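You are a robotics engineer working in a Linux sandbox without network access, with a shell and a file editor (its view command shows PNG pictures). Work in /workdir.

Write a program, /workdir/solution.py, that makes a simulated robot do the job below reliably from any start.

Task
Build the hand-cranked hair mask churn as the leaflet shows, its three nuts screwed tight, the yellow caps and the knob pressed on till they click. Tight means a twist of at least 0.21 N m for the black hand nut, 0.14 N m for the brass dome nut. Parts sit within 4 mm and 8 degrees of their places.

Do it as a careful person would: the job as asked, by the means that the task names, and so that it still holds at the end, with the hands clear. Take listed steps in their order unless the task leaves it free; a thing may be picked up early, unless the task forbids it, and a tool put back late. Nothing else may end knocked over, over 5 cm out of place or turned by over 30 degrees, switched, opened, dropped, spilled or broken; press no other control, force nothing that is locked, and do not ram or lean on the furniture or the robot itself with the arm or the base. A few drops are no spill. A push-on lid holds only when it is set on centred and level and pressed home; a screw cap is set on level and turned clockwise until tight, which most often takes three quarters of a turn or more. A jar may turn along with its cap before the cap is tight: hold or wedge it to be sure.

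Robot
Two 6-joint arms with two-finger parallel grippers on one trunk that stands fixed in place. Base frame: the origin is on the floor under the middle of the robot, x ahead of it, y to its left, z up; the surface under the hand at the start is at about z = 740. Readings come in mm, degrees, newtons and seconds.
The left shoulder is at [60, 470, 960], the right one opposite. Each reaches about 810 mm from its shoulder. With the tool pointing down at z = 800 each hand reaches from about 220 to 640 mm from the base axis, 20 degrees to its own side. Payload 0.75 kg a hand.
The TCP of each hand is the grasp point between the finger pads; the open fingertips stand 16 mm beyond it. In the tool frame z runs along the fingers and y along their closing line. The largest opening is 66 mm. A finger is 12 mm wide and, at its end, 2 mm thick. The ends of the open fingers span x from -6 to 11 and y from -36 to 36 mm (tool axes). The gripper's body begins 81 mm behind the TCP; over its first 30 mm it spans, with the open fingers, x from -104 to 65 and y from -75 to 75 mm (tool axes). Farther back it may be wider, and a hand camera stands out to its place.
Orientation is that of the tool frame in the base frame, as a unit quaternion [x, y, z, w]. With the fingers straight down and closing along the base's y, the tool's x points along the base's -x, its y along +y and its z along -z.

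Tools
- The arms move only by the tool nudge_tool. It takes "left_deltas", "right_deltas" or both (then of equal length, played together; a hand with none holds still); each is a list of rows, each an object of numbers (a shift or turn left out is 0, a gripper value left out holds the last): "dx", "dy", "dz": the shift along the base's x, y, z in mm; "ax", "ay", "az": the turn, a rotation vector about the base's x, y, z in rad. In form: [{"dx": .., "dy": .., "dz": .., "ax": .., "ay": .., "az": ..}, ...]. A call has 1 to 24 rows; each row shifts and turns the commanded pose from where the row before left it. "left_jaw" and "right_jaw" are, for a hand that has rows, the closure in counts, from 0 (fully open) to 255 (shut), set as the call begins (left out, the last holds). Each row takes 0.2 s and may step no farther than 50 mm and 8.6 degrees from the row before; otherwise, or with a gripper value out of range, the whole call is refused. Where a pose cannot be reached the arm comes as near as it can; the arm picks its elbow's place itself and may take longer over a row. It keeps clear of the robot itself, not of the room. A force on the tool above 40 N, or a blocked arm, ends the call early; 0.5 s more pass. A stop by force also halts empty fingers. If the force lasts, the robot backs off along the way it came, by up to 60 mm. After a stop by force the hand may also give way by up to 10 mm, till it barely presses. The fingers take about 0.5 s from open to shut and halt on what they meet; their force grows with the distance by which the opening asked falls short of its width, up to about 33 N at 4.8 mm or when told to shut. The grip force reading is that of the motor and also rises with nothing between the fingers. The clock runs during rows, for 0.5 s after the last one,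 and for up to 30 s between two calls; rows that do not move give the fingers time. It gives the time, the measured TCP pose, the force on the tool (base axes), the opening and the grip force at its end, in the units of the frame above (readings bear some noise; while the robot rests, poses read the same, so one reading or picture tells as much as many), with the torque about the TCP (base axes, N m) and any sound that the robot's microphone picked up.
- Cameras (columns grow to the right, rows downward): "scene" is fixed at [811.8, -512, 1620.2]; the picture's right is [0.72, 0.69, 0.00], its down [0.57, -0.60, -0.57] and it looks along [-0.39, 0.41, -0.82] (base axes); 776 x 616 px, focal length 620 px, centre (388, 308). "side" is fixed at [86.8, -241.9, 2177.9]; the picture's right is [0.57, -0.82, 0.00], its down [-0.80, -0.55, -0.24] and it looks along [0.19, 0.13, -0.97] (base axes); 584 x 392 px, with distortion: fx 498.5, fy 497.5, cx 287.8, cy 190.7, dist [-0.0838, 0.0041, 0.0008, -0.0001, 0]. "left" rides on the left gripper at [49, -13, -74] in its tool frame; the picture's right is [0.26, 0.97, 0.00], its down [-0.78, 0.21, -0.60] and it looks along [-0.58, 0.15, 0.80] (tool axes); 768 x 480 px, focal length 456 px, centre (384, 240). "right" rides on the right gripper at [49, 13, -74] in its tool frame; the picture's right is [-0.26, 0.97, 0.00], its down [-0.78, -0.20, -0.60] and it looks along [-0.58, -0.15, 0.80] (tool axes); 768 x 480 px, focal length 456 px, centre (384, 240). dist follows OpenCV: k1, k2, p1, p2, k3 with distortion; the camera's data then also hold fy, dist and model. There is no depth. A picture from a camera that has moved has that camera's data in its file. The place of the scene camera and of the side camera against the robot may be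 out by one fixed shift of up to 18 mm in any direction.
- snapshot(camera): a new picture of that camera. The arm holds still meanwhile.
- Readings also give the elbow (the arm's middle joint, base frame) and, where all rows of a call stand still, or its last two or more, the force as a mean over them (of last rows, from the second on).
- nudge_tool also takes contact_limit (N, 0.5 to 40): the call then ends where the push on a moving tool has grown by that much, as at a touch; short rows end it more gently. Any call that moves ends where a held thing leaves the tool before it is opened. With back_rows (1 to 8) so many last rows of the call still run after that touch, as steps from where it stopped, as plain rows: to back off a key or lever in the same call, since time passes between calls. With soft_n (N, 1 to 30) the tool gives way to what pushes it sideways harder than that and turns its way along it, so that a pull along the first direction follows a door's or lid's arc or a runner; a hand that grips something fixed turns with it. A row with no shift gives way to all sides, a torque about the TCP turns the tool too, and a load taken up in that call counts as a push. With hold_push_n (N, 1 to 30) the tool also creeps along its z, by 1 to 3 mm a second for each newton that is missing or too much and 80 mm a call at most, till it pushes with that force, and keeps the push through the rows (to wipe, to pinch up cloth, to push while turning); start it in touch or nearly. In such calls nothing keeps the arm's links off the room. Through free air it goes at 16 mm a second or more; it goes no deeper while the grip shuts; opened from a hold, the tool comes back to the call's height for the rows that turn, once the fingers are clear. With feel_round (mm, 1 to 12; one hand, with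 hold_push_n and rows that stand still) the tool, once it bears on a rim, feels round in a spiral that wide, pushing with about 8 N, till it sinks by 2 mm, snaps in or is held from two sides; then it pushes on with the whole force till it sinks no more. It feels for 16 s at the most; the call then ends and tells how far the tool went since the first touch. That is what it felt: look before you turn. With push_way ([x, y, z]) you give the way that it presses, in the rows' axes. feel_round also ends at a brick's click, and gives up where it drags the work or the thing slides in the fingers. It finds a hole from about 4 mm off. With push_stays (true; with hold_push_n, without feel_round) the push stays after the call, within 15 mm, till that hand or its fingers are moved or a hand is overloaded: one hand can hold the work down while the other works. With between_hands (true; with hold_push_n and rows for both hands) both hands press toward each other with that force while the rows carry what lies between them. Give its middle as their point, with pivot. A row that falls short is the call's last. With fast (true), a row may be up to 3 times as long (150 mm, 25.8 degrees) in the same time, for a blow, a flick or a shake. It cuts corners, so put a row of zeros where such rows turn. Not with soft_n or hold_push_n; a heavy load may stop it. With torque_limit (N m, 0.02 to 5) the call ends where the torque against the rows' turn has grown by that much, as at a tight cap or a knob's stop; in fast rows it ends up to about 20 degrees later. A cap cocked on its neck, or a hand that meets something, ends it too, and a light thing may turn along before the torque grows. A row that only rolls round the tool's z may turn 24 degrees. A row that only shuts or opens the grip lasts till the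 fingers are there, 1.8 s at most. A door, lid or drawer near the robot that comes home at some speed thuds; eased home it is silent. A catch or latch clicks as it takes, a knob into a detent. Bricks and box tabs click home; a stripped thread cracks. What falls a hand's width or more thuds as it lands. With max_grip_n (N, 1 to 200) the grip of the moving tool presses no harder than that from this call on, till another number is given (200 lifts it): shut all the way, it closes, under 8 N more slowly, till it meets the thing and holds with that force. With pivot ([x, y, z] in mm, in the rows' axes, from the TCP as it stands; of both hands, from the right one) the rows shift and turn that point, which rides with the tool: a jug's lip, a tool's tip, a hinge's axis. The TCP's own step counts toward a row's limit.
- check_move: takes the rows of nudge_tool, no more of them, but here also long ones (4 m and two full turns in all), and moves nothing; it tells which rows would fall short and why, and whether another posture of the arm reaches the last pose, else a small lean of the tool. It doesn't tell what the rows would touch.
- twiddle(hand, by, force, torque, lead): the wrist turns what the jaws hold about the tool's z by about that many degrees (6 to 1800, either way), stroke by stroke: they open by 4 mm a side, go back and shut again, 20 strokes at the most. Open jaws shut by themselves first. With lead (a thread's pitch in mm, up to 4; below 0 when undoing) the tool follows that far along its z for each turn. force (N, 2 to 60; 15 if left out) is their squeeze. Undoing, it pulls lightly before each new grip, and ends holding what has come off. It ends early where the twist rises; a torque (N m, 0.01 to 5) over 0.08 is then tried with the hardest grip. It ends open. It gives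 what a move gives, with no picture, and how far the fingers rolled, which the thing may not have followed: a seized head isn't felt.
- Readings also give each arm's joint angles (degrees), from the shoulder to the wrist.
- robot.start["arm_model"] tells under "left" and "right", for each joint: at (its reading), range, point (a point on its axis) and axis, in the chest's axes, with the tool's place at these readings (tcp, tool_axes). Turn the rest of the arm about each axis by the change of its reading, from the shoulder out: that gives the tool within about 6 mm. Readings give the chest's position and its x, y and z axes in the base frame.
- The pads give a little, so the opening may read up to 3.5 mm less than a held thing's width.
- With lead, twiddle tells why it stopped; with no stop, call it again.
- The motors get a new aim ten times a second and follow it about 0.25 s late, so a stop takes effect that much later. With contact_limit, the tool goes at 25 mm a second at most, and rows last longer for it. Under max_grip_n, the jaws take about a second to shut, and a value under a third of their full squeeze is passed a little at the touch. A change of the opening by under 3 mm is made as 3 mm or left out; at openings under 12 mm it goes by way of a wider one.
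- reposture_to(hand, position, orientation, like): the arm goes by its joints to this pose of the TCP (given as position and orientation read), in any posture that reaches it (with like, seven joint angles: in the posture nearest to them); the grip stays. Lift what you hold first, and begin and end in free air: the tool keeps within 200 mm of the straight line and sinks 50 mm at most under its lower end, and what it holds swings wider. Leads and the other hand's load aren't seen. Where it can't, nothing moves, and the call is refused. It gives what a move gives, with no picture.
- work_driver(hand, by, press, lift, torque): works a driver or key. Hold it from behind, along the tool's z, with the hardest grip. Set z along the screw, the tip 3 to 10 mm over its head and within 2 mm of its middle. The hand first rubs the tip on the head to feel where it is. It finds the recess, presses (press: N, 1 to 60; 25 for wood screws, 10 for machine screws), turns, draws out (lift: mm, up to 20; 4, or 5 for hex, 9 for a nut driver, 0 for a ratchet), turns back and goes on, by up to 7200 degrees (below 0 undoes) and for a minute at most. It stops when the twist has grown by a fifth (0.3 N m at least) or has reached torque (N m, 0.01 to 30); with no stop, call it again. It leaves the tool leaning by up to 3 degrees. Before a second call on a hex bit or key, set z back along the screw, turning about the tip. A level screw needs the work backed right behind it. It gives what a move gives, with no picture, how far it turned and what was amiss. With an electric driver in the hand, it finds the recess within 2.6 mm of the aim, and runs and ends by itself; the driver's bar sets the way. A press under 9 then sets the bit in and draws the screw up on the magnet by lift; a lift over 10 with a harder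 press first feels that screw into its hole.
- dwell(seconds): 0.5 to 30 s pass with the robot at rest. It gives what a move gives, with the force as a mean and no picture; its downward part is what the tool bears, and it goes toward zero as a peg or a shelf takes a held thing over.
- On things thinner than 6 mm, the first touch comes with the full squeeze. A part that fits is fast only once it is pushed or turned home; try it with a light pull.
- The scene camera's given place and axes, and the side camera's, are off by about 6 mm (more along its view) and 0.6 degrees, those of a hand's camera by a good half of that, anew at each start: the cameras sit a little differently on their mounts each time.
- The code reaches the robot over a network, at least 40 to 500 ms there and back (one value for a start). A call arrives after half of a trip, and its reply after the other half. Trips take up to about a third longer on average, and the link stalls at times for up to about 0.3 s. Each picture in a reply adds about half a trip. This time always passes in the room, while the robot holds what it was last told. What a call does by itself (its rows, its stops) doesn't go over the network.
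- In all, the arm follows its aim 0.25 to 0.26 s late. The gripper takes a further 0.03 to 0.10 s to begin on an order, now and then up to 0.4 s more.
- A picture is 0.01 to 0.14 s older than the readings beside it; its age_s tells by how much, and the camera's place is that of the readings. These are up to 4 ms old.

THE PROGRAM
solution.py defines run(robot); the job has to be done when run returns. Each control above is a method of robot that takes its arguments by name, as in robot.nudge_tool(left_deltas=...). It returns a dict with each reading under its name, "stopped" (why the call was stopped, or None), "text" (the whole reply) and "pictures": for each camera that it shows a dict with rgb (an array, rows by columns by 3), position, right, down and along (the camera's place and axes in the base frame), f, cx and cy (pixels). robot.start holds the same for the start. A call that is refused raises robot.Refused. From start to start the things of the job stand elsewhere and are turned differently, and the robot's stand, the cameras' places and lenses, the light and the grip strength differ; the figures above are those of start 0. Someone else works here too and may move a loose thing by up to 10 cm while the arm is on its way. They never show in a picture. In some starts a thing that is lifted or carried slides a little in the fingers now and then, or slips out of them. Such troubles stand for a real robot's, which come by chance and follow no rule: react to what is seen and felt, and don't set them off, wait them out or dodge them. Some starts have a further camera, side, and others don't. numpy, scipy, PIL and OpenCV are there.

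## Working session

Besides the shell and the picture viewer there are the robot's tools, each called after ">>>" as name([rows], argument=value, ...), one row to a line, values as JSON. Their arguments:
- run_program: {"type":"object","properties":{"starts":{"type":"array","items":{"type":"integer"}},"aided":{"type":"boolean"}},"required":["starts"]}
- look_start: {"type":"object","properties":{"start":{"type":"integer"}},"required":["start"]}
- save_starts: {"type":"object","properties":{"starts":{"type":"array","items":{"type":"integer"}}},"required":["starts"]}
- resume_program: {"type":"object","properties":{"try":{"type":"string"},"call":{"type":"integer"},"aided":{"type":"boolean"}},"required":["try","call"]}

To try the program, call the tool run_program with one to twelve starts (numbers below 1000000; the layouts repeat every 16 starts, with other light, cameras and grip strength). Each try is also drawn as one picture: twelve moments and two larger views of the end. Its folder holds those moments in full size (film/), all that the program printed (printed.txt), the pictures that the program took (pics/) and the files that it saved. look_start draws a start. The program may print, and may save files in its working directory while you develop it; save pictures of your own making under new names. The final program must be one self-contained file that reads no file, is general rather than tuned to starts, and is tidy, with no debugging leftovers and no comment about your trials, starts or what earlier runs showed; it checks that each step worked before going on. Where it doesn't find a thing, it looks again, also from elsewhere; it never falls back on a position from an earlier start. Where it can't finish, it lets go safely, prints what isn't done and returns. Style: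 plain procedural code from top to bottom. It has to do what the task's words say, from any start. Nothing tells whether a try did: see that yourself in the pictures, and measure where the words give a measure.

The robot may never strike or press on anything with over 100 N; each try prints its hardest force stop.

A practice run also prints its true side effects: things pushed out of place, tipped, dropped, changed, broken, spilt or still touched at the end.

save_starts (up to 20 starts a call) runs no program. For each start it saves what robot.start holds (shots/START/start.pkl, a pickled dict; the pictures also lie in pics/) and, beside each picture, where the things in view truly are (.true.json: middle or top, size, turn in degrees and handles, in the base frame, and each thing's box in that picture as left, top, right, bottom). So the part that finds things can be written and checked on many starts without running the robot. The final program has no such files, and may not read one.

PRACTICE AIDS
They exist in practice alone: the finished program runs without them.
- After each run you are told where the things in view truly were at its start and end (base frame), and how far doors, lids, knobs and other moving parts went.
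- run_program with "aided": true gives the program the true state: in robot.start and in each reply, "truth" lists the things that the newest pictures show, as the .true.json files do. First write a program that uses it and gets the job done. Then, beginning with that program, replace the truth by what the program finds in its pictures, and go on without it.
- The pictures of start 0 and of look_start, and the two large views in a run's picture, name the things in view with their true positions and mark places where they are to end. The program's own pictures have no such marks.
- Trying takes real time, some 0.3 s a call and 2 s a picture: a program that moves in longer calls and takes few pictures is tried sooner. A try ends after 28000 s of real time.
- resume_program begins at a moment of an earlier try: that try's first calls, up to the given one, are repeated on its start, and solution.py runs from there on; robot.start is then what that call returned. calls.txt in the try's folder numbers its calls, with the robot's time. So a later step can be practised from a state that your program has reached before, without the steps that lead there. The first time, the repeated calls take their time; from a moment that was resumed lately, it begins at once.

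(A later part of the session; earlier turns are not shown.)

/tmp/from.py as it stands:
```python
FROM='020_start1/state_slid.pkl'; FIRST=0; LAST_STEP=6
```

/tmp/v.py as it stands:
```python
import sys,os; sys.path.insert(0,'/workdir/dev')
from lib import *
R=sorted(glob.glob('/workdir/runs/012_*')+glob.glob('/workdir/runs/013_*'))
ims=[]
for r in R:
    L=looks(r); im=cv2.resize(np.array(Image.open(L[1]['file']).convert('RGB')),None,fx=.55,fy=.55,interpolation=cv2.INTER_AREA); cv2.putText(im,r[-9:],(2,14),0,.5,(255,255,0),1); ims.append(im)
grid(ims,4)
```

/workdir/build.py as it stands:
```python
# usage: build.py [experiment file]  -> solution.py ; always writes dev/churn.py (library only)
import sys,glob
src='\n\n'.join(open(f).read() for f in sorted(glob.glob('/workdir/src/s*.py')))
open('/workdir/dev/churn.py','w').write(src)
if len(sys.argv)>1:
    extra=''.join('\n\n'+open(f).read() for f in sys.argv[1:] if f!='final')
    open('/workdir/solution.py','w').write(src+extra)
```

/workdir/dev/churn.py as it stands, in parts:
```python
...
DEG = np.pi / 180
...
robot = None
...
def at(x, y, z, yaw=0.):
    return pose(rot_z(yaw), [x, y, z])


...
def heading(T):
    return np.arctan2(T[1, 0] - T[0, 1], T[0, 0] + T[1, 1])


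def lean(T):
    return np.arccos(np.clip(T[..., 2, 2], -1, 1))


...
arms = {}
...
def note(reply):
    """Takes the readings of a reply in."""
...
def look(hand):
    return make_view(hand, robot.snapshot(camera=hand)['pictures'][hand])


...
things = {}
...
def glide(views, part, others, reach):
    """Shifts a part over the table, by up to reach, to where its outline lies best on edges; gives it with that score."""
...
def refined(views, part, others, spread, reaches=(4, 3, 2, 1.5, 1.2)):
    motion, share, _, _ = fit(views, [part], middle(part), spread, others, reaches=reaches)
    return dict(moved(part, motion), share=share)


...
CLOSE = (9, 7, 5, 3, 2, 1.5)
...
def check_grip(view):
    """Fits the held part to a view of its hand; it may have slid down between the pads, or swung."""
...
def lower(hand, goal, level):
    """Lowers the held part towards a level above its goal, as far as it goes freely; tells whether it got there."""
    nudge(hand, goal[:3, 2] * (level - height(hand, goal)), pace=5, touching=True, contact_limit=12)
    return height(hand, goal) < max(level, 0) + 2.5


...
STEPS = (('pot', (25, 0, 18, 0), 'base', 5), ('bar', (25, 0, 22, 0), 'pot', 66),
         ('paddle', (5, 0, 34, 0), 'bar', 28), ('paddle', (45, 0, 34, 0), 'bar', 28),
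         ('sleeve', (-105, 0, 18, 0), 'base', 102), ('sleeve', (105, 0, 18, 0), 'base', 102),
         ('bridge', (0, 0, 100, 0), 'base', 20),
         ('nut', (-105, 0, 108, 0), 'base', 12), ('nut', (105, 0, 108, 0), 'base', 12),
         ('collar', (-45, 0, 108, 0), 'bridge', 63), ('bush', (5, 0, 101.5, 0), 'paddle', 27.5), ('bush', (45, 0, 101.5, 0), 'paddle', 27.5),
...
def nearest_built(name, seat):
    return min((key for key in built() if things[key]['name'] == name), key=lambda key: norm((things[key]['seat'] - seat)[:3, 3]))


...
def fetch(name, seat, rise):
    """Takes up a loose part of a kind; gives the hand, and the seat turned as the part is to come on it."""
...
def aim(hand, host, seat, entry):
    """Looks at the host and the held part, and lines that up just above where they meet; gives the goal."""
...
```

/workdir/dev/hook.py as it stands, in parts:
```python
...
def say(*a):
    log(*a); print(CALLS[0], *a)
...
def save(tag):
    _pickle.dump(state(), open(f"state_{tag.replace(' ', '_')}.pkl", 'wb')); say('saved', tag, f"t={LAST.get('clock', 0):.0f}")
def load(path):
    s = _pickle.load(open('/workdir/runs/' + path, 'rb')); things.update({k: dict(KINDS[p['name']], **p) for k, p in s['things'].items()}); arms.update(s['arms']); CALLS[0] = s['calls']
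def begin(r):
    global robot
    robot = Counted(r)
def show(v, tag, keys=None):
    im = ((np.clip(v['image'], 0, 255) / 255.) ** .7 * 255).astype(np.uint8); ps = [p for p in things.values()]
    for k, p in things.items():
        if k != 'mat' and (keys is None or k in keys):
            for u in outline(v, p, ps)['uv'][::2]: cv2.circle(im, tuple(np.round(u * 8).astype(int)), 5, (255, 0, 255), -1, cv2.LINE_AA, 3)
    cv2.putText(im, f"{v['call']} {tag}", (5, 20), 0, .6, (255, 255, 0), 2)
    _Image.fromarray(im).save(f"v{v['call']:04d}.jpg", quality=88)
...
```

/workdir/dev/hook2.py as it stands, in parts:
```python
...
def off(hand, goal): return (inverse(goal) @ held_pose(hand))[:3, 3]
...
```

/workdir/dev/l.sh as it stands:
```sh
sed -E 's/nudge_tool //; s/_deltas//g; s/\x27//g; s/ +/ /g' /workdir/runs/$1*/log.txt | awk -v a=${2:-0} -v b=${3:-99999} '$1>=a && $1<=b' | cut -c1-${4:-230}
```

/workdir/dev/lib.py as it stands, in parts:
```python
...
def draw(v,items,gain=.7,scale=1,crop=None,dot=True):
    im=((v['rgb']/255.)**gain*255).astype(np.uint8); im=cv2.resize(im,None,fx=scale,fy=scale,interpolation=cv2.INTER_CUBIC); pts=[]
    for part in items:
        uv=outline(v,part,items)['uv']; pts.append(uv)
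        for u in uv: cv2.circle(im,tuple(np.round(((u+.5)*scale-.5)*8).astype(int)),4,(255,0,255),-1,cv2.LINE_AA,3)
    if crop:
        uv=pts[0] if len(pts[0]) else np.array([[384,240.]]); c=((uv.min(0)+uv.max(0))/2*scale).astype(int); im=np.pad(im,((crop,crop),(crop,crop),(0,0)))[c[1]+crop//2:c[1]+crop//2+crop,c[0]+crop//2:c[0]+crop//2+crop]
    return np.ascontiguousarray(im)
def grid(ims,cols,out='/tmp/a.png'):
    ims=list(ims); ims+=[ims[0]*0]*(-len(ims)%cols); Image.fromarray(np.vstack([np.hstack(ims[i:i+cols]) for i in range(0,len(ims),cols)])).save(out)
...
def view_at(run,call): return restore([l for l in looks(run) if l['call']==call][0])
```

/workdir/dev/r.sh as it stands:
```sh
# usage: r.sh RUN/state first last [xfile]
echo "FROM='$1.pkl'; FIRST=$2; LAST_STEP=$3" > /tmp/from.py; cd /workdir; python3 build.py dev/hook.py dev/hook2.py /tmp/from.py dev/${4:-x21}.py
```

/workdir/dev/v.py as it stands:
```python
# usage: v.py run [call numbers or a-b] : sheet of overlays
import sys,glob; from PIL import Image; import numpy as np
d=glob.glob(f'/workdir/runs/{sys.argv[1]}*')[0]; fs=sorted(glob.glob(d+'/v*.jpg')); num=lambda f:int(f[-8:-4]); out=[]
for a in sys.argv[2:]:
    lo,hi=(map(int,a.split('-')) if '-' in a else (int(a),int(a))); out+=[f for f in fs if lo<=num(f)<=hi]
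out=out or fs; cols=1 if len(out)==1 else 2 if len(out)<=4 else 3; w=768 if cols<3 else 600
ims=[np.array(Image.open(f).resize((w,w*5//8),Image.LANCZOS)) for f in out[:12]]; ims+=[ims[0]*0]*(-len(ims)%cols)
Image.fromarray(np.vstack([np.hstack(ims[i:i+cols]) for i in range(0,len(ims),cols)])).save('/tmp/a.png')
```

View /workdir/start0/pics/000_scene.png

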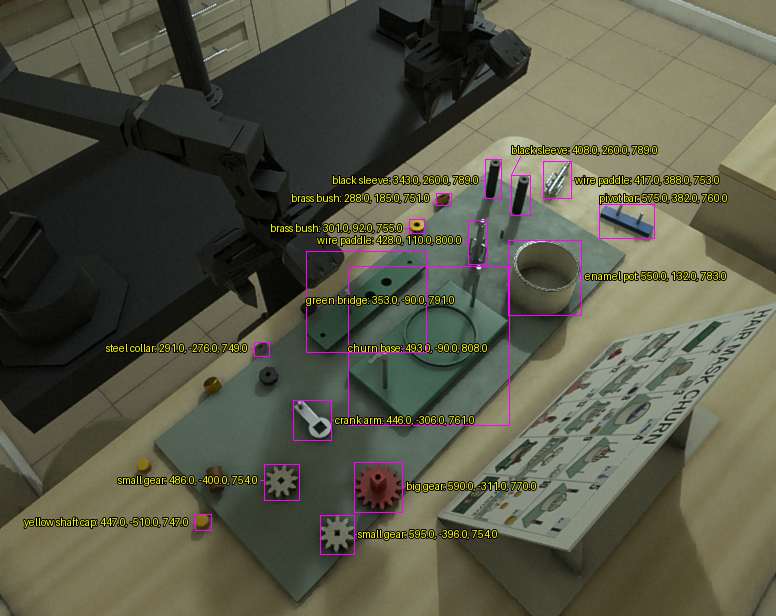

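```bash
cd /workdir; cat > dev/x22.py <<'EOF'
def run(r):
    begin(r); load(FROM); note(r.start)
    name, place, host_name, entry = STEPS[FIRST]
    seat = at(*place[:3], place[3] * DEG)
    host = nearest_built(host_name, seat)
    hand, seat = fetch(name, seat, entry + 25)
    key = arms[hand]['held']
    goal = aim(hand, host, seat, entry)
    save('aimed')
    lower(hand, goal, entry - 7)
    check_grip(look(hand)); say('after lower', off(hand, goal), arms[hand]['force'], arms[hand]['q'] / DEG)
    save('lowered')
    for i in range(3):
        rep = note(robot.twiddle(hand=hand, by=720, force=15, torque=.3, lead=1.25))
        say(rep['text'][-900:]); say('off', off(hand, goal))
        show(look(hand), 'twiddled')
        if rep['stopped']: break
EOF
sh dev/r.sh 022_start1/state_6 7 7 x22; python3 - <<'EOF'
import pickle,numpy as np
np.set_printoptions(precision=1,suppress=True)
s=pickle.load(open('/workdir/runs/022_start1/state_6.pkl','rb'))
for k,p in s['things'].items(): print(k,p['T'][:3,3],round(np.degrees(np.arctan2(p['T'][1,0],p['T'][0,0]))),round(np.degrees(np.arccos(min(1,p['T'][2,2])))),p.get('seat') is not None)
EOF
```

```text
mat [454.6  10.2 748. ] 90 0 False
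bridge [455.7 -24.6 847.7] 90 0 True
base [455.7 -24.8 747.4] 90 0 True
sleeve [455.3  80.4 765.6] 15 0 True
sleeve 2 [ 455.3 -129.8  765.3] -75 0 True
bar [456.1   0.7 768.4] 91 0 True
big gear [ 579.7 -204.1  747.7] 151 0 False
pot [455.3   1.2 764.7] -30 0 True
knob [ 306.9 -301.7  758.6] 40 90 False
gear [ 453.3 -397.6  746. ] 133 15 False
gear 2 [ 583.5 -359.2  748.1] 159 0 False
cap [ 402.4 -338.1  747.8] 0 0 False
dome nut [ 477.3 -260.1  747.9] 0 0 False
bush [365.6 225.2 747.9] 0 0 False
bush 2 [413.6 298.3 747.6] 0 0 False
cap 2 [ 320.5 -408.7  748.5] -178 90 False
nut [ 324.6 -240.9  748.8] 32 0 False
nut 2 [ 329.5 -139.   748.9] 30 0 False
collar [ 480.6 -195.1  747.8] 0 0 False
paddle [456.2 -19.7 780.5] -1 1 True
crank [ 399.6 -174.9  747.8] -90 0 False
paddle 2 [456.6  20.3 780.7] -1 0 True
```

>>> resume_program(try="022_start1", call=261, aided=true)

```text
start 1: the program ran to its end; ended at 732 s after 25 calls; force stops 0; side effects: none; picture: runs/023_start1/film.png
truly, at the start (base frame, mm): churn base middle [493.0, 10.0, 808.0], turned -90.0 degrees; enamel pot middle [550.0, 232.0, 783.0], turned -90.0 degrees; pivot bar middle [435.0, 402.0, 768.0], turned -178.0 degrees; wire paddle middle [447.0, 187.0, 800.0], turned -49.0 degrees; black sleeve middle [408.0, 360.0, 789.0], turned -90.0 degrees; brass bush middle [369.0, 225.0, 755.0], turned 34.0 degrees; small gear middle [587.0, -359.0, 754.0], turned 159.0 degrees; wire paddle middle [615.0, 427.0, 792.0], turned -40.0 degrees; black sleeve middle [343.0, 360.0, 789.0], turned -90.0 degrees; brass bush middle [417.0, 298.0, 755.0], turned 119.0 degrees; small gear middle [457.0, -399.0, 752.0], turned -47.0 degrees; green bridge middle [353.0, 10.0, 791.0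], turned -90.0 degrees; steel collar middle [484.0, -195.0, 752.0], turned 77.0 degrees; big gear middle [583.0, -204.0, 770.0], turned 151.0 degrees; crank arm middle [403.0, -195.0, 761.0], turned -90.0 degrees; yellow shaft cap middle [324.0, -403.0, 749.0], turned -4.0 degrees
truly, at the end (base frame, mm): churn base middle [455.0, -28.0, 808.0], turned -93.0 degrees; enamel pot middle [457.0, -4.0, 801.0], turned -114.0 degrees; pivot bar middle [460.0, -5.0, 790.0], turned -106.0 degrees; wire paddle middle [447.0, 187.0, 800.0], turned -49.0 degrees; black sleeve middle [408.0, 360.0, 789.0], turned -90.0 degrees; brass bush middle [369.0, 225.0, 755.0], turned 34.0 degrees; small gear middle [587.0, -359.0, 754.0], turned 159.0 degrees; wire paddle middle [615.0, 427.0, 792.0], turned -40.0 degrees; black sleeve middle [343.0, 360.0, 789.0], turned -90.0 degrees; brass bush middle [417.0, 298.0, 755.0], turned 119.0 degrees; small gear middle [457.0, -399.0, 752.0], turned -47.0 degrees; green bridge middle [353.0, 10.0, 791.0], turned -90.0 degrees; steel collar middle [484.0, -195.0, 752.0], turned 77.0 degrees; big gear middle [583.0, -204.0, 770.0], turned 151.0 degrees; crank arm middle [403.0, -195.0, 761.0], turned -90.0 degrees; yellow shaft cap middle [324.0, -403.0, 749.0], turned -4.0 degrees
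ft_position: [291.9, 397.3, 1032.9]
left_orientation: [-0.021, 1.0, 0.005, 0.001]
left_contact_force: [-0.1, 0.0, 0.0]
left_mean force: [-0.01, -0.04, -0.26]
left_moment: [-0.01, 0.03, 0.01]
left_width: 65.9
left_grasp_force: 0.0
left_joint angles: [17.9, -21.6, 0.0, 117.0, -0.6, 84.8, 20.3]
left_elbow: [7.9, 487.0, 1261.1]
right_position: [454.6, -127.1, 887.7]
right_orientation: [0.809, 0.588, -0.004, 0.004]
right_contact_force: [-0.8, -0.6, -0.2]
right_mean force: [-1.75, -1.96, -1.05]
right_moment: [-0.11, 0.01, -0.03]
right_width: 43.2
right_grasp_force: 0.0
right_joint angles: [41.1, 38.4, 0.0, 65.3, -0.4, 76.7, 149.2]
right_elbow: [235.0, -317.2, 1158.0]
chest position: [0.0, -0.1, 959.9]
chest axes: [[1.0, 0.0, 0.0], [0.0, 1.0, 0.0], [0.0, 0.0, 1.0]]
fingers rolled: 560.0
strokes: 8
281 off [-3.5 -1.2 14. ]
283 clock: 665.7
left_position: [291.9, 397.2, 1032.9]
left_orientation: [-0.021, 1.0, 0.005, 0.001]
left_contact_force: [0.6, -0.3, 0.4]
left_mean force: [0.06, 0.0, 0.07]
left_moment: [-0.01, 0.0, 0.03]
left_width: 65.9
left_grasp_force: 0.1
left_joint angles: [17.9, -21.6, 0.0, 117.0, -0.6, 84.8, 20.3]
left_elbow: [7.9, 487.0, 1261.1]
right_position: [450.1, -127.8, 869.0]
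right_orientation: [0.792, 0.61, -0.011, -0.001]
right_contact_force: [0.5, 0.1, 0.7]
right_mean force: [-0.01, -0.3, -0.79]
right_moment: [-0.1, 0.14, -0.01]
right_width: 65.9
right_grasp_force: 0.1
right_joint angles: [41.2, 39.3, 0.0, 67.3, 0.3, 74.6, 145.9]
right_elbow: [238.0, -314.8, 1155.0]
chest position: [0.0, -0.1, 959.9]
chest axes: [[1.0, 0.0, 0.0], [0.0, 1.0, 0.0], [0.0, 0.0, 1.0]]
fingers rolled: 720.0
strokes: 7
283 off [-8.5 -1.6 -4.4]
285 clock: 731.7
left_position: [291.8, 397.2, 1032.9]
left_orientation: [-0.021, 1.0, 0.005, 0.001]
left_contact_force: [0.3, 0.3, 0.2]
left_mean force: [0.24, -0.27, 0.25]
left_moment: [0.02, -0.01, 0.02]
left_width: 65.9
left_grasp_force: 0.0
left_joint angles: [17.9, -21.6, 0.0, 117.0, -0.6, 84.8, 20.3]
left_elbow: [7.9, 487.0, 1261.1]
right_position: [450.0, -128.7, 859.8]
right_orientation: [0.818, 0.575, -0.012, -0.003]
right_contact_force: [1.2, 0.9, 1.2]
right_mean force: [1.69, 1.17, 0.9]
right_moment: [-0.15, 0.07, 0.04]
right_width: 65.3
right_grasp_force: 0.0
right_joint angles: [41.0, 39.7, 0.0, 68.4, 0.5, 73.1, 150.5]
right_elbow: [239.1, -314.0, 1152.8]
chest position: [0.0, -0.1, 959.9]
chest axes: [[1.0, 0.0, 0.0], [0.0, 1.0, 0.0], [0.0, 0.0, 1.0]]
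fingers rolled: 344.0
strokes: 6
285 off [ -8.6  -2.8 -13.5]
```

```bash
cd /workdir; sh dev/l.sh 023 0 999 420; python3 dev/v.py 023 262-290; cat runs/023_start1/calls.txt | tail -8 | cut -c1-400
```

```text
261 plan nut 0.7 [(right, np.float64(0.7), tilt, 0, array([ 455. , -129.6, 855.6]))]
261 plan nut 2 0.4 [(right, np.float64(0.4), tilt, 0, array([ 455. , -129.6, 855.6]))]
262 {left: 24} t=501 l p=[ 403.8 255.9 1048.9] F=[ 5.5 -2.5 1.5] w=65.9 g=0.1 
263 {left: 15} t=505 l p=[ 293.4 395.9 1033.6] F=[ 4.7 -1.9 0.5] w=65.9 g=0.0 
264 {right: 22, right_jaw: 0} t=510 r p=[ 317.7 -148.8 785.1] F=[-0.2 -0.2 1.8] w=65.9 g=0.1 
265 part nut 2 True 0.46 [-1.3 -1. 0.8] [ 0.1 -0.2 1.3]
266 {right: 2, right_jaw: 100} t=512 r p=[ 332.6 -135. 792.4] F=[-3.6 -4.5 0.2] w=40.0 g=0.0 
267 {right: 4} t=513 r p=[ 331.1 -136.2 777.2] F=[2. 0.2 1.6] w=40.0 g=0.1 
268 {right: 2} t=514 r p=[ 330.5 -136.6 769.6] F=[0.5 1.1 2.5] w=40.0 g=0.1 
269 {right: 1, right_jaw: 255} t=515 r p=[ 330.4 -136.6 769.5] F=[1.4 1.1 5.4] w=27.5 g=33.0 
270 {right: 6} t=517 r p=[ 330. -135.1 808.9] F=[ 0.1 0.3 -4.4] w=27.5 g=32.8 
271 {right: 2} t=518 r p=[ 330.5 -134.2 833.8] F=[-0.4 0.3 -3.7] w=27.5 g=33.1 
272 {right: 19} t=522 r p=[448.3 -99. 920.6] F=[1.4 1. 2.8] w=27.5 g=33.0 
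273 grip 0.68 [ 0.1 0.2 -1.8] [ 0. -0.5 1. ]
273 churn 0.39 [0. 0. 0.6] [0.1 0. 0. ] z -0.0
274 {right: 2} t=524 r p=[449. -99.4 945.4] F=[ 0.8 1.4 -3.5] w=27.5 g=32.7 
275 {right: 5} t=526 r p=[ 457.6 -127.1 911. ] F=[ 6.8 6.3 -0.3] w=27.5 g=33.0 
276 {right: 4} t=527 r p=[ 456. -126.6 895.9] F=[0.2 0.8 2.3] w=27.5 g=33.2 
277 {right: 4} t=528 r p=[ 458. -126.7 895.1] F=[1.3 0.9 1.8] w=27.5 g=33.2 
277 hover 22 [ 0.2 0.3 21.3]
278 grip 0.72 [ 0.3 0.1 -0.4] [0. 0. 1.3]
278 churn 0.24 [0. 0. 0.] [0. 0. 0.] z -0.0
278 aimed nut 2 [-0.1 0.2 21.7] mine [-104.8 0.1 137.2] yaw -91.5 tilt 0.3 | host 
278 saved aimed t=528
279 {right: 4, contact_limit: 12} t=530 r p=[ 457.7 -127. 889.7] F=[-1.9 -1.2 -1.1] w=27.5 g=33.6 stopped in row 4 (right hand): the force on the tool changed by as much as was asked; the commanded pose now lies on the rows line, as far along as the tool got stopped in row 4 (right hand): the force on the tool changed by as much as was asked; the commanded pose now lies on the rows line, as far along as the tool got
279 lower 5 False [-0.3 0. 16.1] [-1.9 -1.2 -1.1]
280 grip 0.72 [ 0. -0. 0.] [-0. 0.2 0.9]
280 after lower [-0.3 -0. 16.1] [-1.9 -1.2 -1.1] [40.8 37.7 66.1 -0.1 75.2 11. ]
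280 saved lowered t=530
281 twiddle {hand: right, by: 720, force: 15, torque: 0.3, lead: 1.25} t=590 r p=[ 454.6 -127.1 887.7] F=[-0.8 -0.6 -0.2] w=43.2 g=0.0 fingers rolled: 560.0 strokes: 8
281 clock: 590.2
281 off [-3.5 -1.2 14. ]
283 twiddle {hand: right, by: 720, force: 15, torque: 0.3, lead: 1.25} t=666 r p=[ 450.1 -127.8 869. ] F=[0.5 0.1 0.7] w=65.9 g=0.1 fingers rolled: 720.0 strokes: 7
283 clock: 665.7
283 off [-8.5 -1.6 -4.4]
285 twiddle {hand: right, by: 720, force: 15, torque: 0.3, lead: 1.25} t=732 r p=[ 450. -128.7 859.8] F=[1.2 0.9 1.2] w=65.3 g=0.0 fingers rolled: 344.0 strokes: 6
285 clock: 731.7
285 off [ -8.6 -2.8 -13.5]
279 530.5 s nudge_tool
280 530.7 s snapshot
281 590.2 s twiddle
282 590.3 s snapshot
283 665.7 s twiddle
284 665.8 s snapshot
285 731.7 s twiddle
286 731.8 s snapshot
```

View /tmp/a.png

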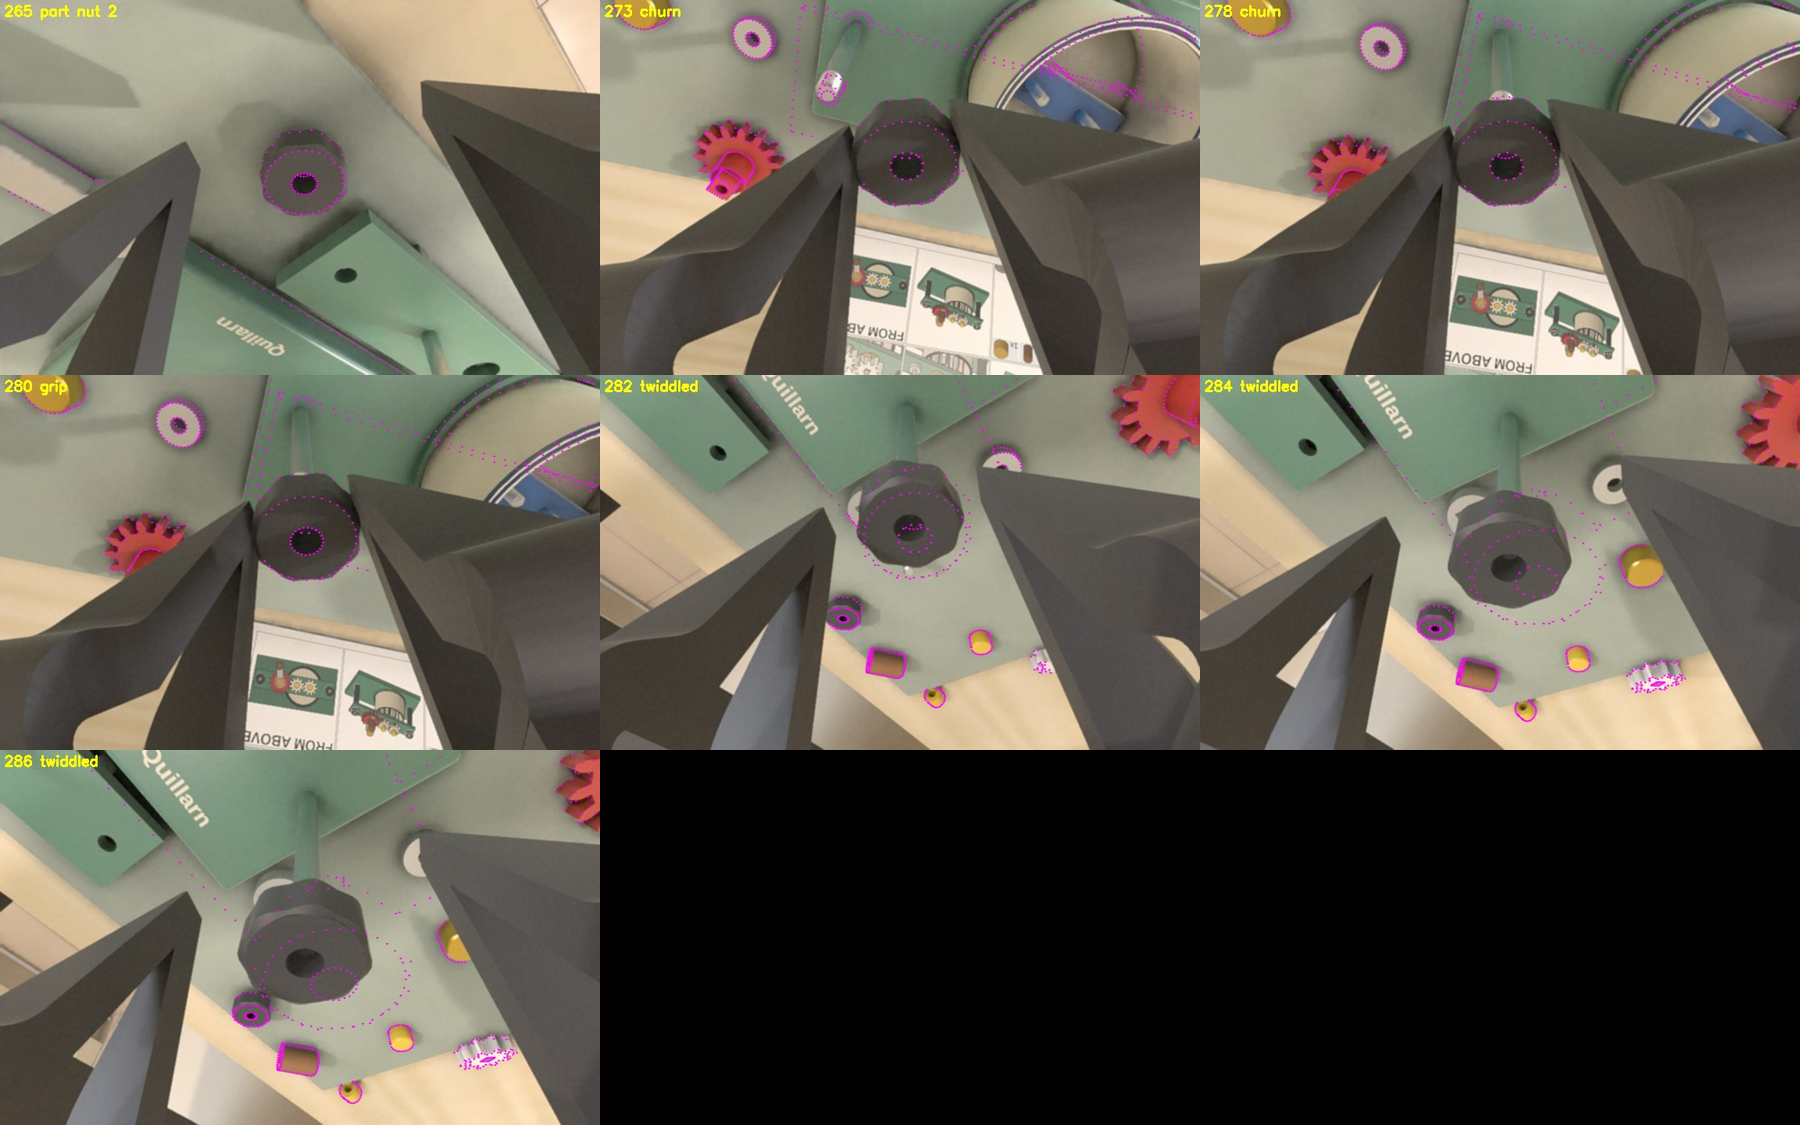

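```bash
cd /workdir; diff <(cut -c1-80 runs/022_start1/calls.txt) <(cut -c1-80 runs/023_start1/calls.txt) | head -60; head -5 runs/022_start1/calls.txt; wc -l runs/02[0-3]_start1/calls.txt
```

```text
96,261c96,286
< 96 214.3 s nudge_tool
< 97 215.2 s nudge_tool
< 98 215.3 s snapshot
< 99 218.6 s nudge_tool
< 100 220.0 s nudge_tool
< 101 221.0 s nudge_tool
< 102 222.1 s nudge_tool
< 103 223.9 s nudge_tool
< 104 225.9 s nudge_tool
< 105 231.3 s nudge_tool
< 106 234.2 s nudge_tool
< 107 234.3 s snapshot
< 108 235.8 s nudge_tool
< 109 237.7 s nudge_tool
< 110 239.1 s nudge_tool
< 111 240.5 s nudge_tool
< 112 241.9 s nudge_tool
< 113 242.1 s snapshot
< 114 243.8 s nudge_tool
< 115 243.9 s snapshot
< 116 245.6 s nudge_tool
< 117 249.2 s nudge_tool
< 118 250.0 s nudge_tool
< 119 251.0 s nudge_tool
< 120 252.6 s nudge_tool
< 121 255.2 s nudge_tool
< 122 255.3 s snapshot
< 123 257.4 s nudge_tool
< 124 262.5 s nudge_tool
< 125 262.6 s snapshot
< 126 265.3 s nudge_tool
< 127 266.7 s nudge_tool
< 128 267.7 s nudge_tool
< 129 268.8 s nudge_tool
< 130 270.6 s nudge_tool
< 131 276.1 s nudge_tool
< 132 277.9 s nudge_tool
< 133 278.1 s snapshot
< 134 279.7 s nudge_tool
< 135 282.9 s nudge_tool
< 136 284.4 s nudge_tool
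< 137 285.8 s nudge_tool
< 138 287.2 s nudge_tool
< 139 288.8 s nudge_tool
< 140 288.9 s snapshot
< 141 290.8 s nudge_tool
< 142 290.9 s snapshot
< 143 292.6 s nudge_tool
< 144 294.4 s nudge_tool
< 145 295.4 s nudge_tool
< 146 296.6 s nudge_tool
< 147 297.8 s nudge_tool
< 148 300.0 s nudge_tool
< 149 300.1 s snapshot
< 150 304.7 s nudge_tool
< 151 304.9 s snapshot
< 152 307.2 s nudge_tool
< 153 308.6 s nudge_tool
< 154 309.6 s nudge_tool
1 4.5 s nudge_tool
2 9.1 s nudge_tool
3 11.8 s nudge_tool
4 11.9 s snapshot
5 15.4 s nudge_tool
   92 runs/020_start1/calls.txt
   93 runs/021_start1/calls.txt
  261 runs/022_start1/calls.txt
  286 runs/023_start1/calls.txt
  732 total
```

View /workdir/runs/023_start1/film.png

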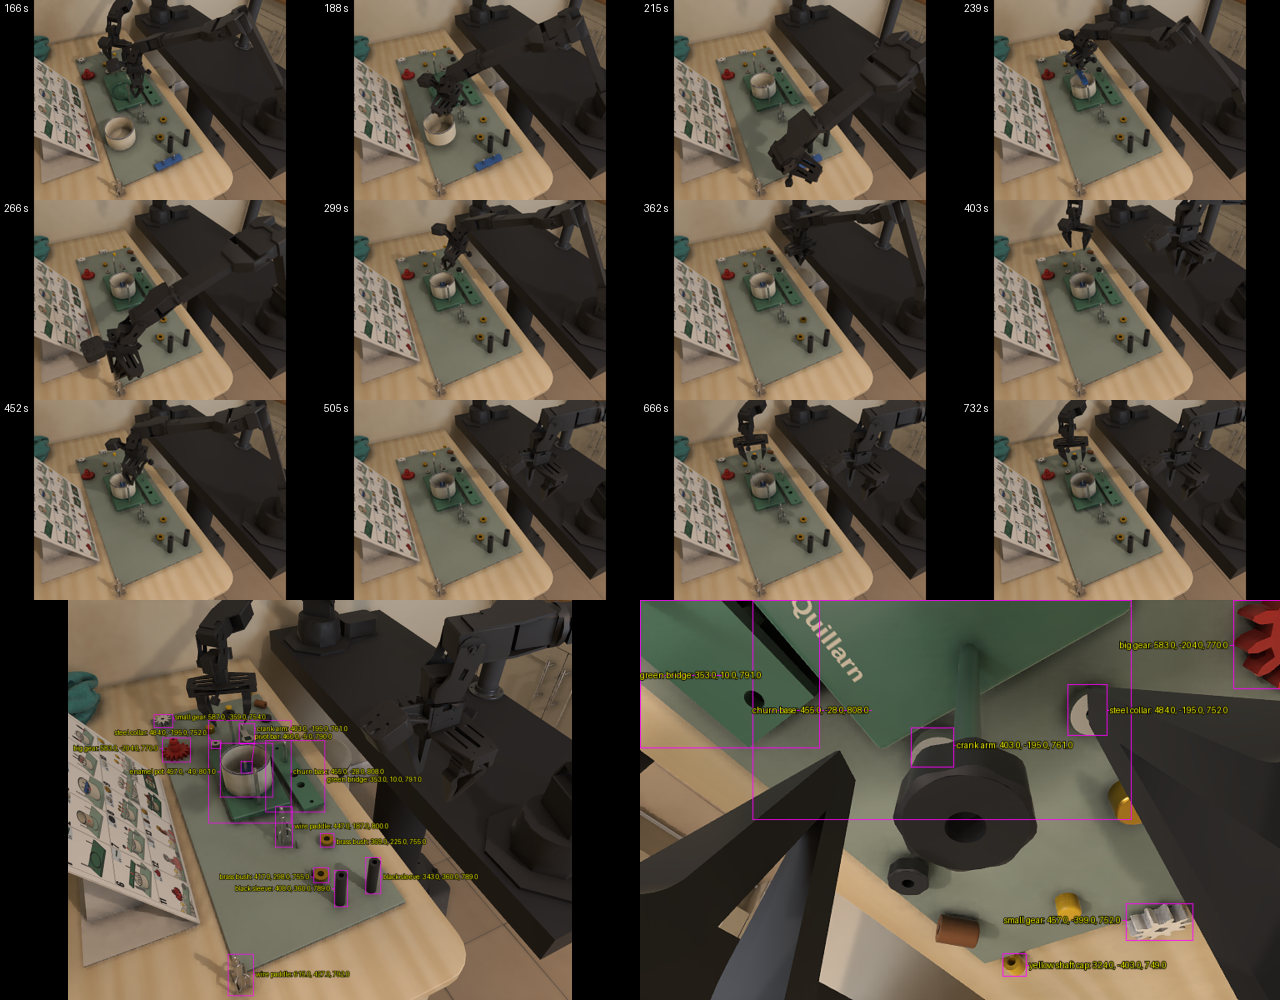

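```bash
cd /workdir; paste <(cut -c1-30 runs/022_start1/calls.txt) <(cut -c1-30 runs/023_start1/calls.txt) | awk '{d=$6-$2; if (NR>66 && NR<135) printf "%s:%.1f ", $1, d}'; echo; sh dev/l.sh 022 94 123 260; head -c 1500 runs/023_start1/printed.txt
```

```text
67:0.0 68:0.0 69:0.0 70:0.0 71:0.0 72:0.0 73:0.0 74:0.0 75:0.0 76:0.0 77:0.0 78:0.0 79:0.0 80:0.0 81:0.0 82:0.0 83:0.0 84:0.0 85:0.0 86:0.0 87:0.0 88:0.0 89:0.0 90:0.0 91:0.0 92:0.0 93:0.0 94:0.0 95:0.0 96:0.2 97:0.1 98:0.2 99:0.2 100:0.2 101:0.2 102:0.1 103:0.2 104:0.2 105:0.2 106:0.1 107:0.2 108:0.3 109:0.2 110:0.2 111:0.2 112:0.4 113:0.3 114:0.4 115:0.4 116:0.3 117:-0.7 118:-0.7 119:-0.6 120:-0.7 121:-0.6 122:-0.6 123:-0.6 124:-0.7 125:-0.7 126:-0.6 127:-0.6 128:-0.6 129:-0.7 130:-0.7 131:-0.6 132:-0.6 133:-0.7 134:-0.6 
94 churn 0.54 [-0.3 0.6 0.6] [-0. 0. 0.4] z -0.0
94 part pot True 0.82 [-0.4 0.9 -0.8] [0.2 0.1 0. ]
94 verify pot True 0.82 mine [25.8 0.4 52.2] yaw -120.0 tilt 0.2 true [26. 0.5 53. ] yaw -21.0 tilt 0 z [18. 88.]
94 saved 0 t=207
94 plan bar 3.2 [(left, np.float64(3.2), tilt, 20, array([455.3, 0.5, 770. ]))]
95 {left: 2} t=209 l p=[446.5 34.8 902.5] F=[ 1.4 -1.5 -3.8] w=65.6 g=0.1 
96 {left: 24, left_jaw: 0} t=214 l p=[485.6 444.9 836.8] F=[ 5.8 0.3 -2.6] w=65.6 g=0.1 
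97 {left: 1, left_jaw: 0} t=215 l p=[485.2 444.9 836.7] F=[ 5.5 -1.1 -2.3] w=65.6 g=0.0 
98 part bar True 0.78 [-0.5 -0.2 -0.3] [-0.1 0.3 -0.2]
99 {left: 12, left_jaw: 185} t=219 l p=[413.7 401.5 809.7] F=[ 0. -0.3 2.3] w=18.2 g=0.0 
100 {left: 4} t=220 l p=[414.5 400.9 795. ] F=[1.5 0.1 1.6] w=18.2 g=0.0 
101 {left: 2} t=221 l p=[414.3 401. 786.3] F=[0.6 0. 2. ] w=18.2 g=0.0 
102 {left: 1, left_jaw: 255} t=222 l p=[414.2 401. 786. ] F=[1.3 0.8 2.9] w=4.5 g=33.1 
103 {left: 6} t=224 l p=[415.9 402. 826.6] F=[ 0.9 -0.4 -4.1] w=4.5 g=32.9 
104 {left: 6} t=226 l p=[417.2 401.7 901.4] F=[ 1.5 -0.4 -4.1] w=4.5 g=33.3 
105 {left: 24} t=231 l p=[445.3 86.8 925.9] F=[-3.3 3.7 -0.2] w=4.5 g=32.9 
106 {left: 11} t=234 l p=[393.5 -14.1 890.6] F=[ 0. -0.9 2.5] w=4.5 g=33.0 
107 grip 0.77 [-0. -0. -0.6] [-0.1 0.2 -0.4]
107 churn 0.7 [ 0.7 -0.4 -0. ] [-0.1 0. 0.7] z -0.0
107 part pot True 0.73 [-0.1 -0. 0.1] [-0. 0. 0.]
108 {left: 2} t=236 l p=[394.6 -15. 916.3] F=[ 1.2 -1. -3. ] w=4.5 g=33.0 
109 {left: 6} t=238 l p=[457.3 -19.1 895.1] F=[-6.1 7.1 -0.2] w=4.5 g=33.2 
110 {left: 4} t=239 l p=[456.6 -24.2 883.1] F=[ 1.4 -1.5 2.4] w=4.5 g=32.9 
111 {left: 4} t=240 l p=[457.4 -24.3 885.8] F=[ 0.5 -0.1 1.9] w=4.5 g=33.2 
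112 {left: 4} t=242 l p=[457.9 -22.8 883.6] F=[-2.2 2.6 0.8] w=4.5 g=32.6 
112 hover 76 [ 0.2 -0.5 75.4]
113 grip 0.71 [-0.1 0. 0.2] [ 0. -0.2 0. ]
113 churn 0.75 [-0.1 -0.7 0.5] [-0. 0. 0.1] z 0.5
114 {left: 4} t=244 l p=[456.7 -24.3 885.5] F=[ 0.3 -0.6 1.8] w=4.5 g=32.6 
114 hover 76 [-0.3 0.4 76.2]
115 grip 0.72 [ 0. 0. -0.] [-0. 0.1 -0. ]
115 aimed bar [-0.3 0.4 76.2] mine [ 25.4 0.8 117.5] yaw 0.1 tilt 0.3 true [ 25. 0.4 119. ] yaw 1.0 tilt 1 z [ 98. 139.] | host mine [25.8 0.5 52.3] yaw -120.0 tilt 0.2 true [26. 0.5 53. ] yaw -21.0 tilt 0 z [18. 88.]
116 {left: 4, contact_limit: 12} t=246 l p=[457. -23.7 868. ] F=[0.3 0.1 1.7] w=4.5 g=32.3 
116 lower 58 True [ 0.1 -0. 59.1] [0.3 0.1 1.7]
117 {left: 15, contact_limit: 12} t=249 l p=[456.2 -22.5 809.1] F=[-0.2 -1.4 5. ] w=4.5 g=32.7 
117 lower -4 True [ 0.8 1. -0.4] [-0.2 -1.4 5. ]
118 {left: 1} t=250 l p=[456.2 -22.6 809.1] F=[ 1. -1.4 1.7] w=4.5 g=33.0 
119 {left: 1, left_jaw: 185} t=251 l p=[456.2 -22.5 809. ] F=[ 1.5 -1.5 -0.5] w=18.6 g=0.0 
120 {left: 4} t=253 l p=[457.2 -23.6 886.5] F=[ 1.6 -1.4 -2.5] w=18.6 g=0.1 
121 {left: 10, left_jaw: 0} t=255 l p=[397.8 19.2 880. ] F=[ 5.9 -7.4 -0.7] w=65.9 g=0.0 
122 churn 0.69 [-0.6 0.5 -0.1] [ 0.1 0. -0.9] z 0.4
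122 part bar True 0.72 [-0.6 -0.3 -0.3] [-0.4 -0.3 0.7]
122 verify bar True 0.72 mine [25.6 1.2 41. ] yaw 0.7 tilt 0.3 true [27. 1.5 42. ] yaw 1.0 tilt 0 z [22. 62.]
122 saved 1 t=255
122 plan paddle 1.4 [(left, np.float64(1.4), tilt, 25, array([455. , -20.1, 782.4]))]
122 plan paddle 2 1.6 [(left, np.float64(1.6), tilt, 25, array([455. , -20.1, 782.4]))]
123 {left: 3} t=257 l p=[398.8 17.5 930.4] F=[ 0.6 -1.5 -3.4] w=65.9 g=0.1 
278 saved aimed t=528
280 after lower [-0.3 -0.  16.1] [-1.9 -1.2 -1.1] [40.8 37.7 66.1 -0.1 75.2 11. ]
280 saved lowered t=530
281 clock: 590.2
left_position: [291.9, 397.3, 1032.9]
left_orientation: [-0.021, 1.0, 0.005, 0.001]
left_contact_force: [-0.1, 0.0, 0.0]
left_mean force: [-0.01, -0.04, -0.26]
left_moment: [-0.01, 0.03, 0.01]
left_width: 65.9
left_grasp_force: 0.0
left_joint angles: [17.9, -21.6, 0.0, 117.0, -0.6, 84.8, 20.3]
left_elbow: [7.9, 487.0, 1261.1]
right_position: [454.6, -127.1, 887.7]
right_orientation: [0.809, 0.588, -0.004, 0.004]
right_contact_force: [-0.8, -0.6, -0.2]
right_mean force: [-1.75, -1.96, -1.05]
right_moment: [-0.11, 0.01, -0.03]
right_width: 43.2
right_grasp_force: 0.0
right_joint angles: [41.1, 38.4, 0.0, 65.3, -0.4, 76.7, 149.2]
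right_elbow: [235.0, -317.2, 1158.0]
chest position: [0.0, -0.1, 959.9]
chest axes: [[1.0, 0.0, 0.0], [0.0, 1.0, 0.0], [0.0, 0.0, 1.0]]
fingers rolled: 560.0
strokes: 8
281 off [-3.5 -1.2 14. ]
283 clock: 665.7
left_position: [291.9, 397.2, 1032.9]
left_orientation: [-0.021, 1.0, 0.005, 0.001]
left_contact_force: [0.6, -0.3, 0.4]
left_mean force: [0.06, 0.0, 0.07]
left_moment: [-0.01, 0.0, 0.03]
left_width: 65.9
left_grasp_force: 0.1
left_joint angles: [17.9, -21.6, 0.0, 117.0, -0.6, 84.8, 20.3]
left_elbow: [7.9, 487.0, 1261.1]
right_position: [450.1, -127.8, 869.0]
right_orientation: [0.792, 0.61, -0.011, -0.001]
right_contact_force: [0.5, 0.1, 0.7]
right_mean force: [-0.01, -0.3, -0.79]
right_moment: [-0.1, 0
```

```bash
cd /workdir; export OMP_NUM_THREADS=1; cat > /tmp/t.py <<'EOF'
import sys; sys.path.insert(0,'/workdir/dev')
from lib import *
ims=[]
for c in (280,282,284,286):
    v=view_at('023',c); p=things['nut 2']
    best=(-1,)
    for z in np.arange(850,880,2.):
      for yaw in (0,15,30):
        q=dict(p,T=at(452,-131,z,yaw*DEG)); s,q=glide([v],q,[],9)
        q=refined([v],q,[],[2,2,2,.03,.03,.2],CLOSE[2:]); best=max(best,(q['share'],q),key=lambda a:a[0])
    q=best[1]; print(c,best[0],q['T'][:3,3],heading(q['T'])/DEG,lean(q['T'])/DEG, v['tool'][:3,3])
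    ims.append(draw(v,[q],gain=.5,scale=2,crop=500)); ims.append(draw(v,[dict(q,solids=q['solids'][2:])],gain=.5,scale=2,crop=500))
grid(ims,4)
EOF
python3 /tmp/t.py
```

```text
280 0.7310788577795886 [ 454.83 -129.77  872.01] -3.3656981320799333 0.26865766069869834 [ 454.74 -130.13  888.79]
282 0.692674190151205 [ 453.28 -129.83  866.21] 25.98436829521738 0.3142554873849737 [ 451.76 -130.3   886.71]
284 0.7344358729685133 [ 447.9  -130.84  862.82] 22.304905191274855 0.07194071608642967 [ 447.06 -130.66  868.28]
286 0.7671335647108268 [ 447.84 -130.9   861.58] 4.16248129494422 0.28295253410908006 [ 447.02 -131.87  859.11]
```

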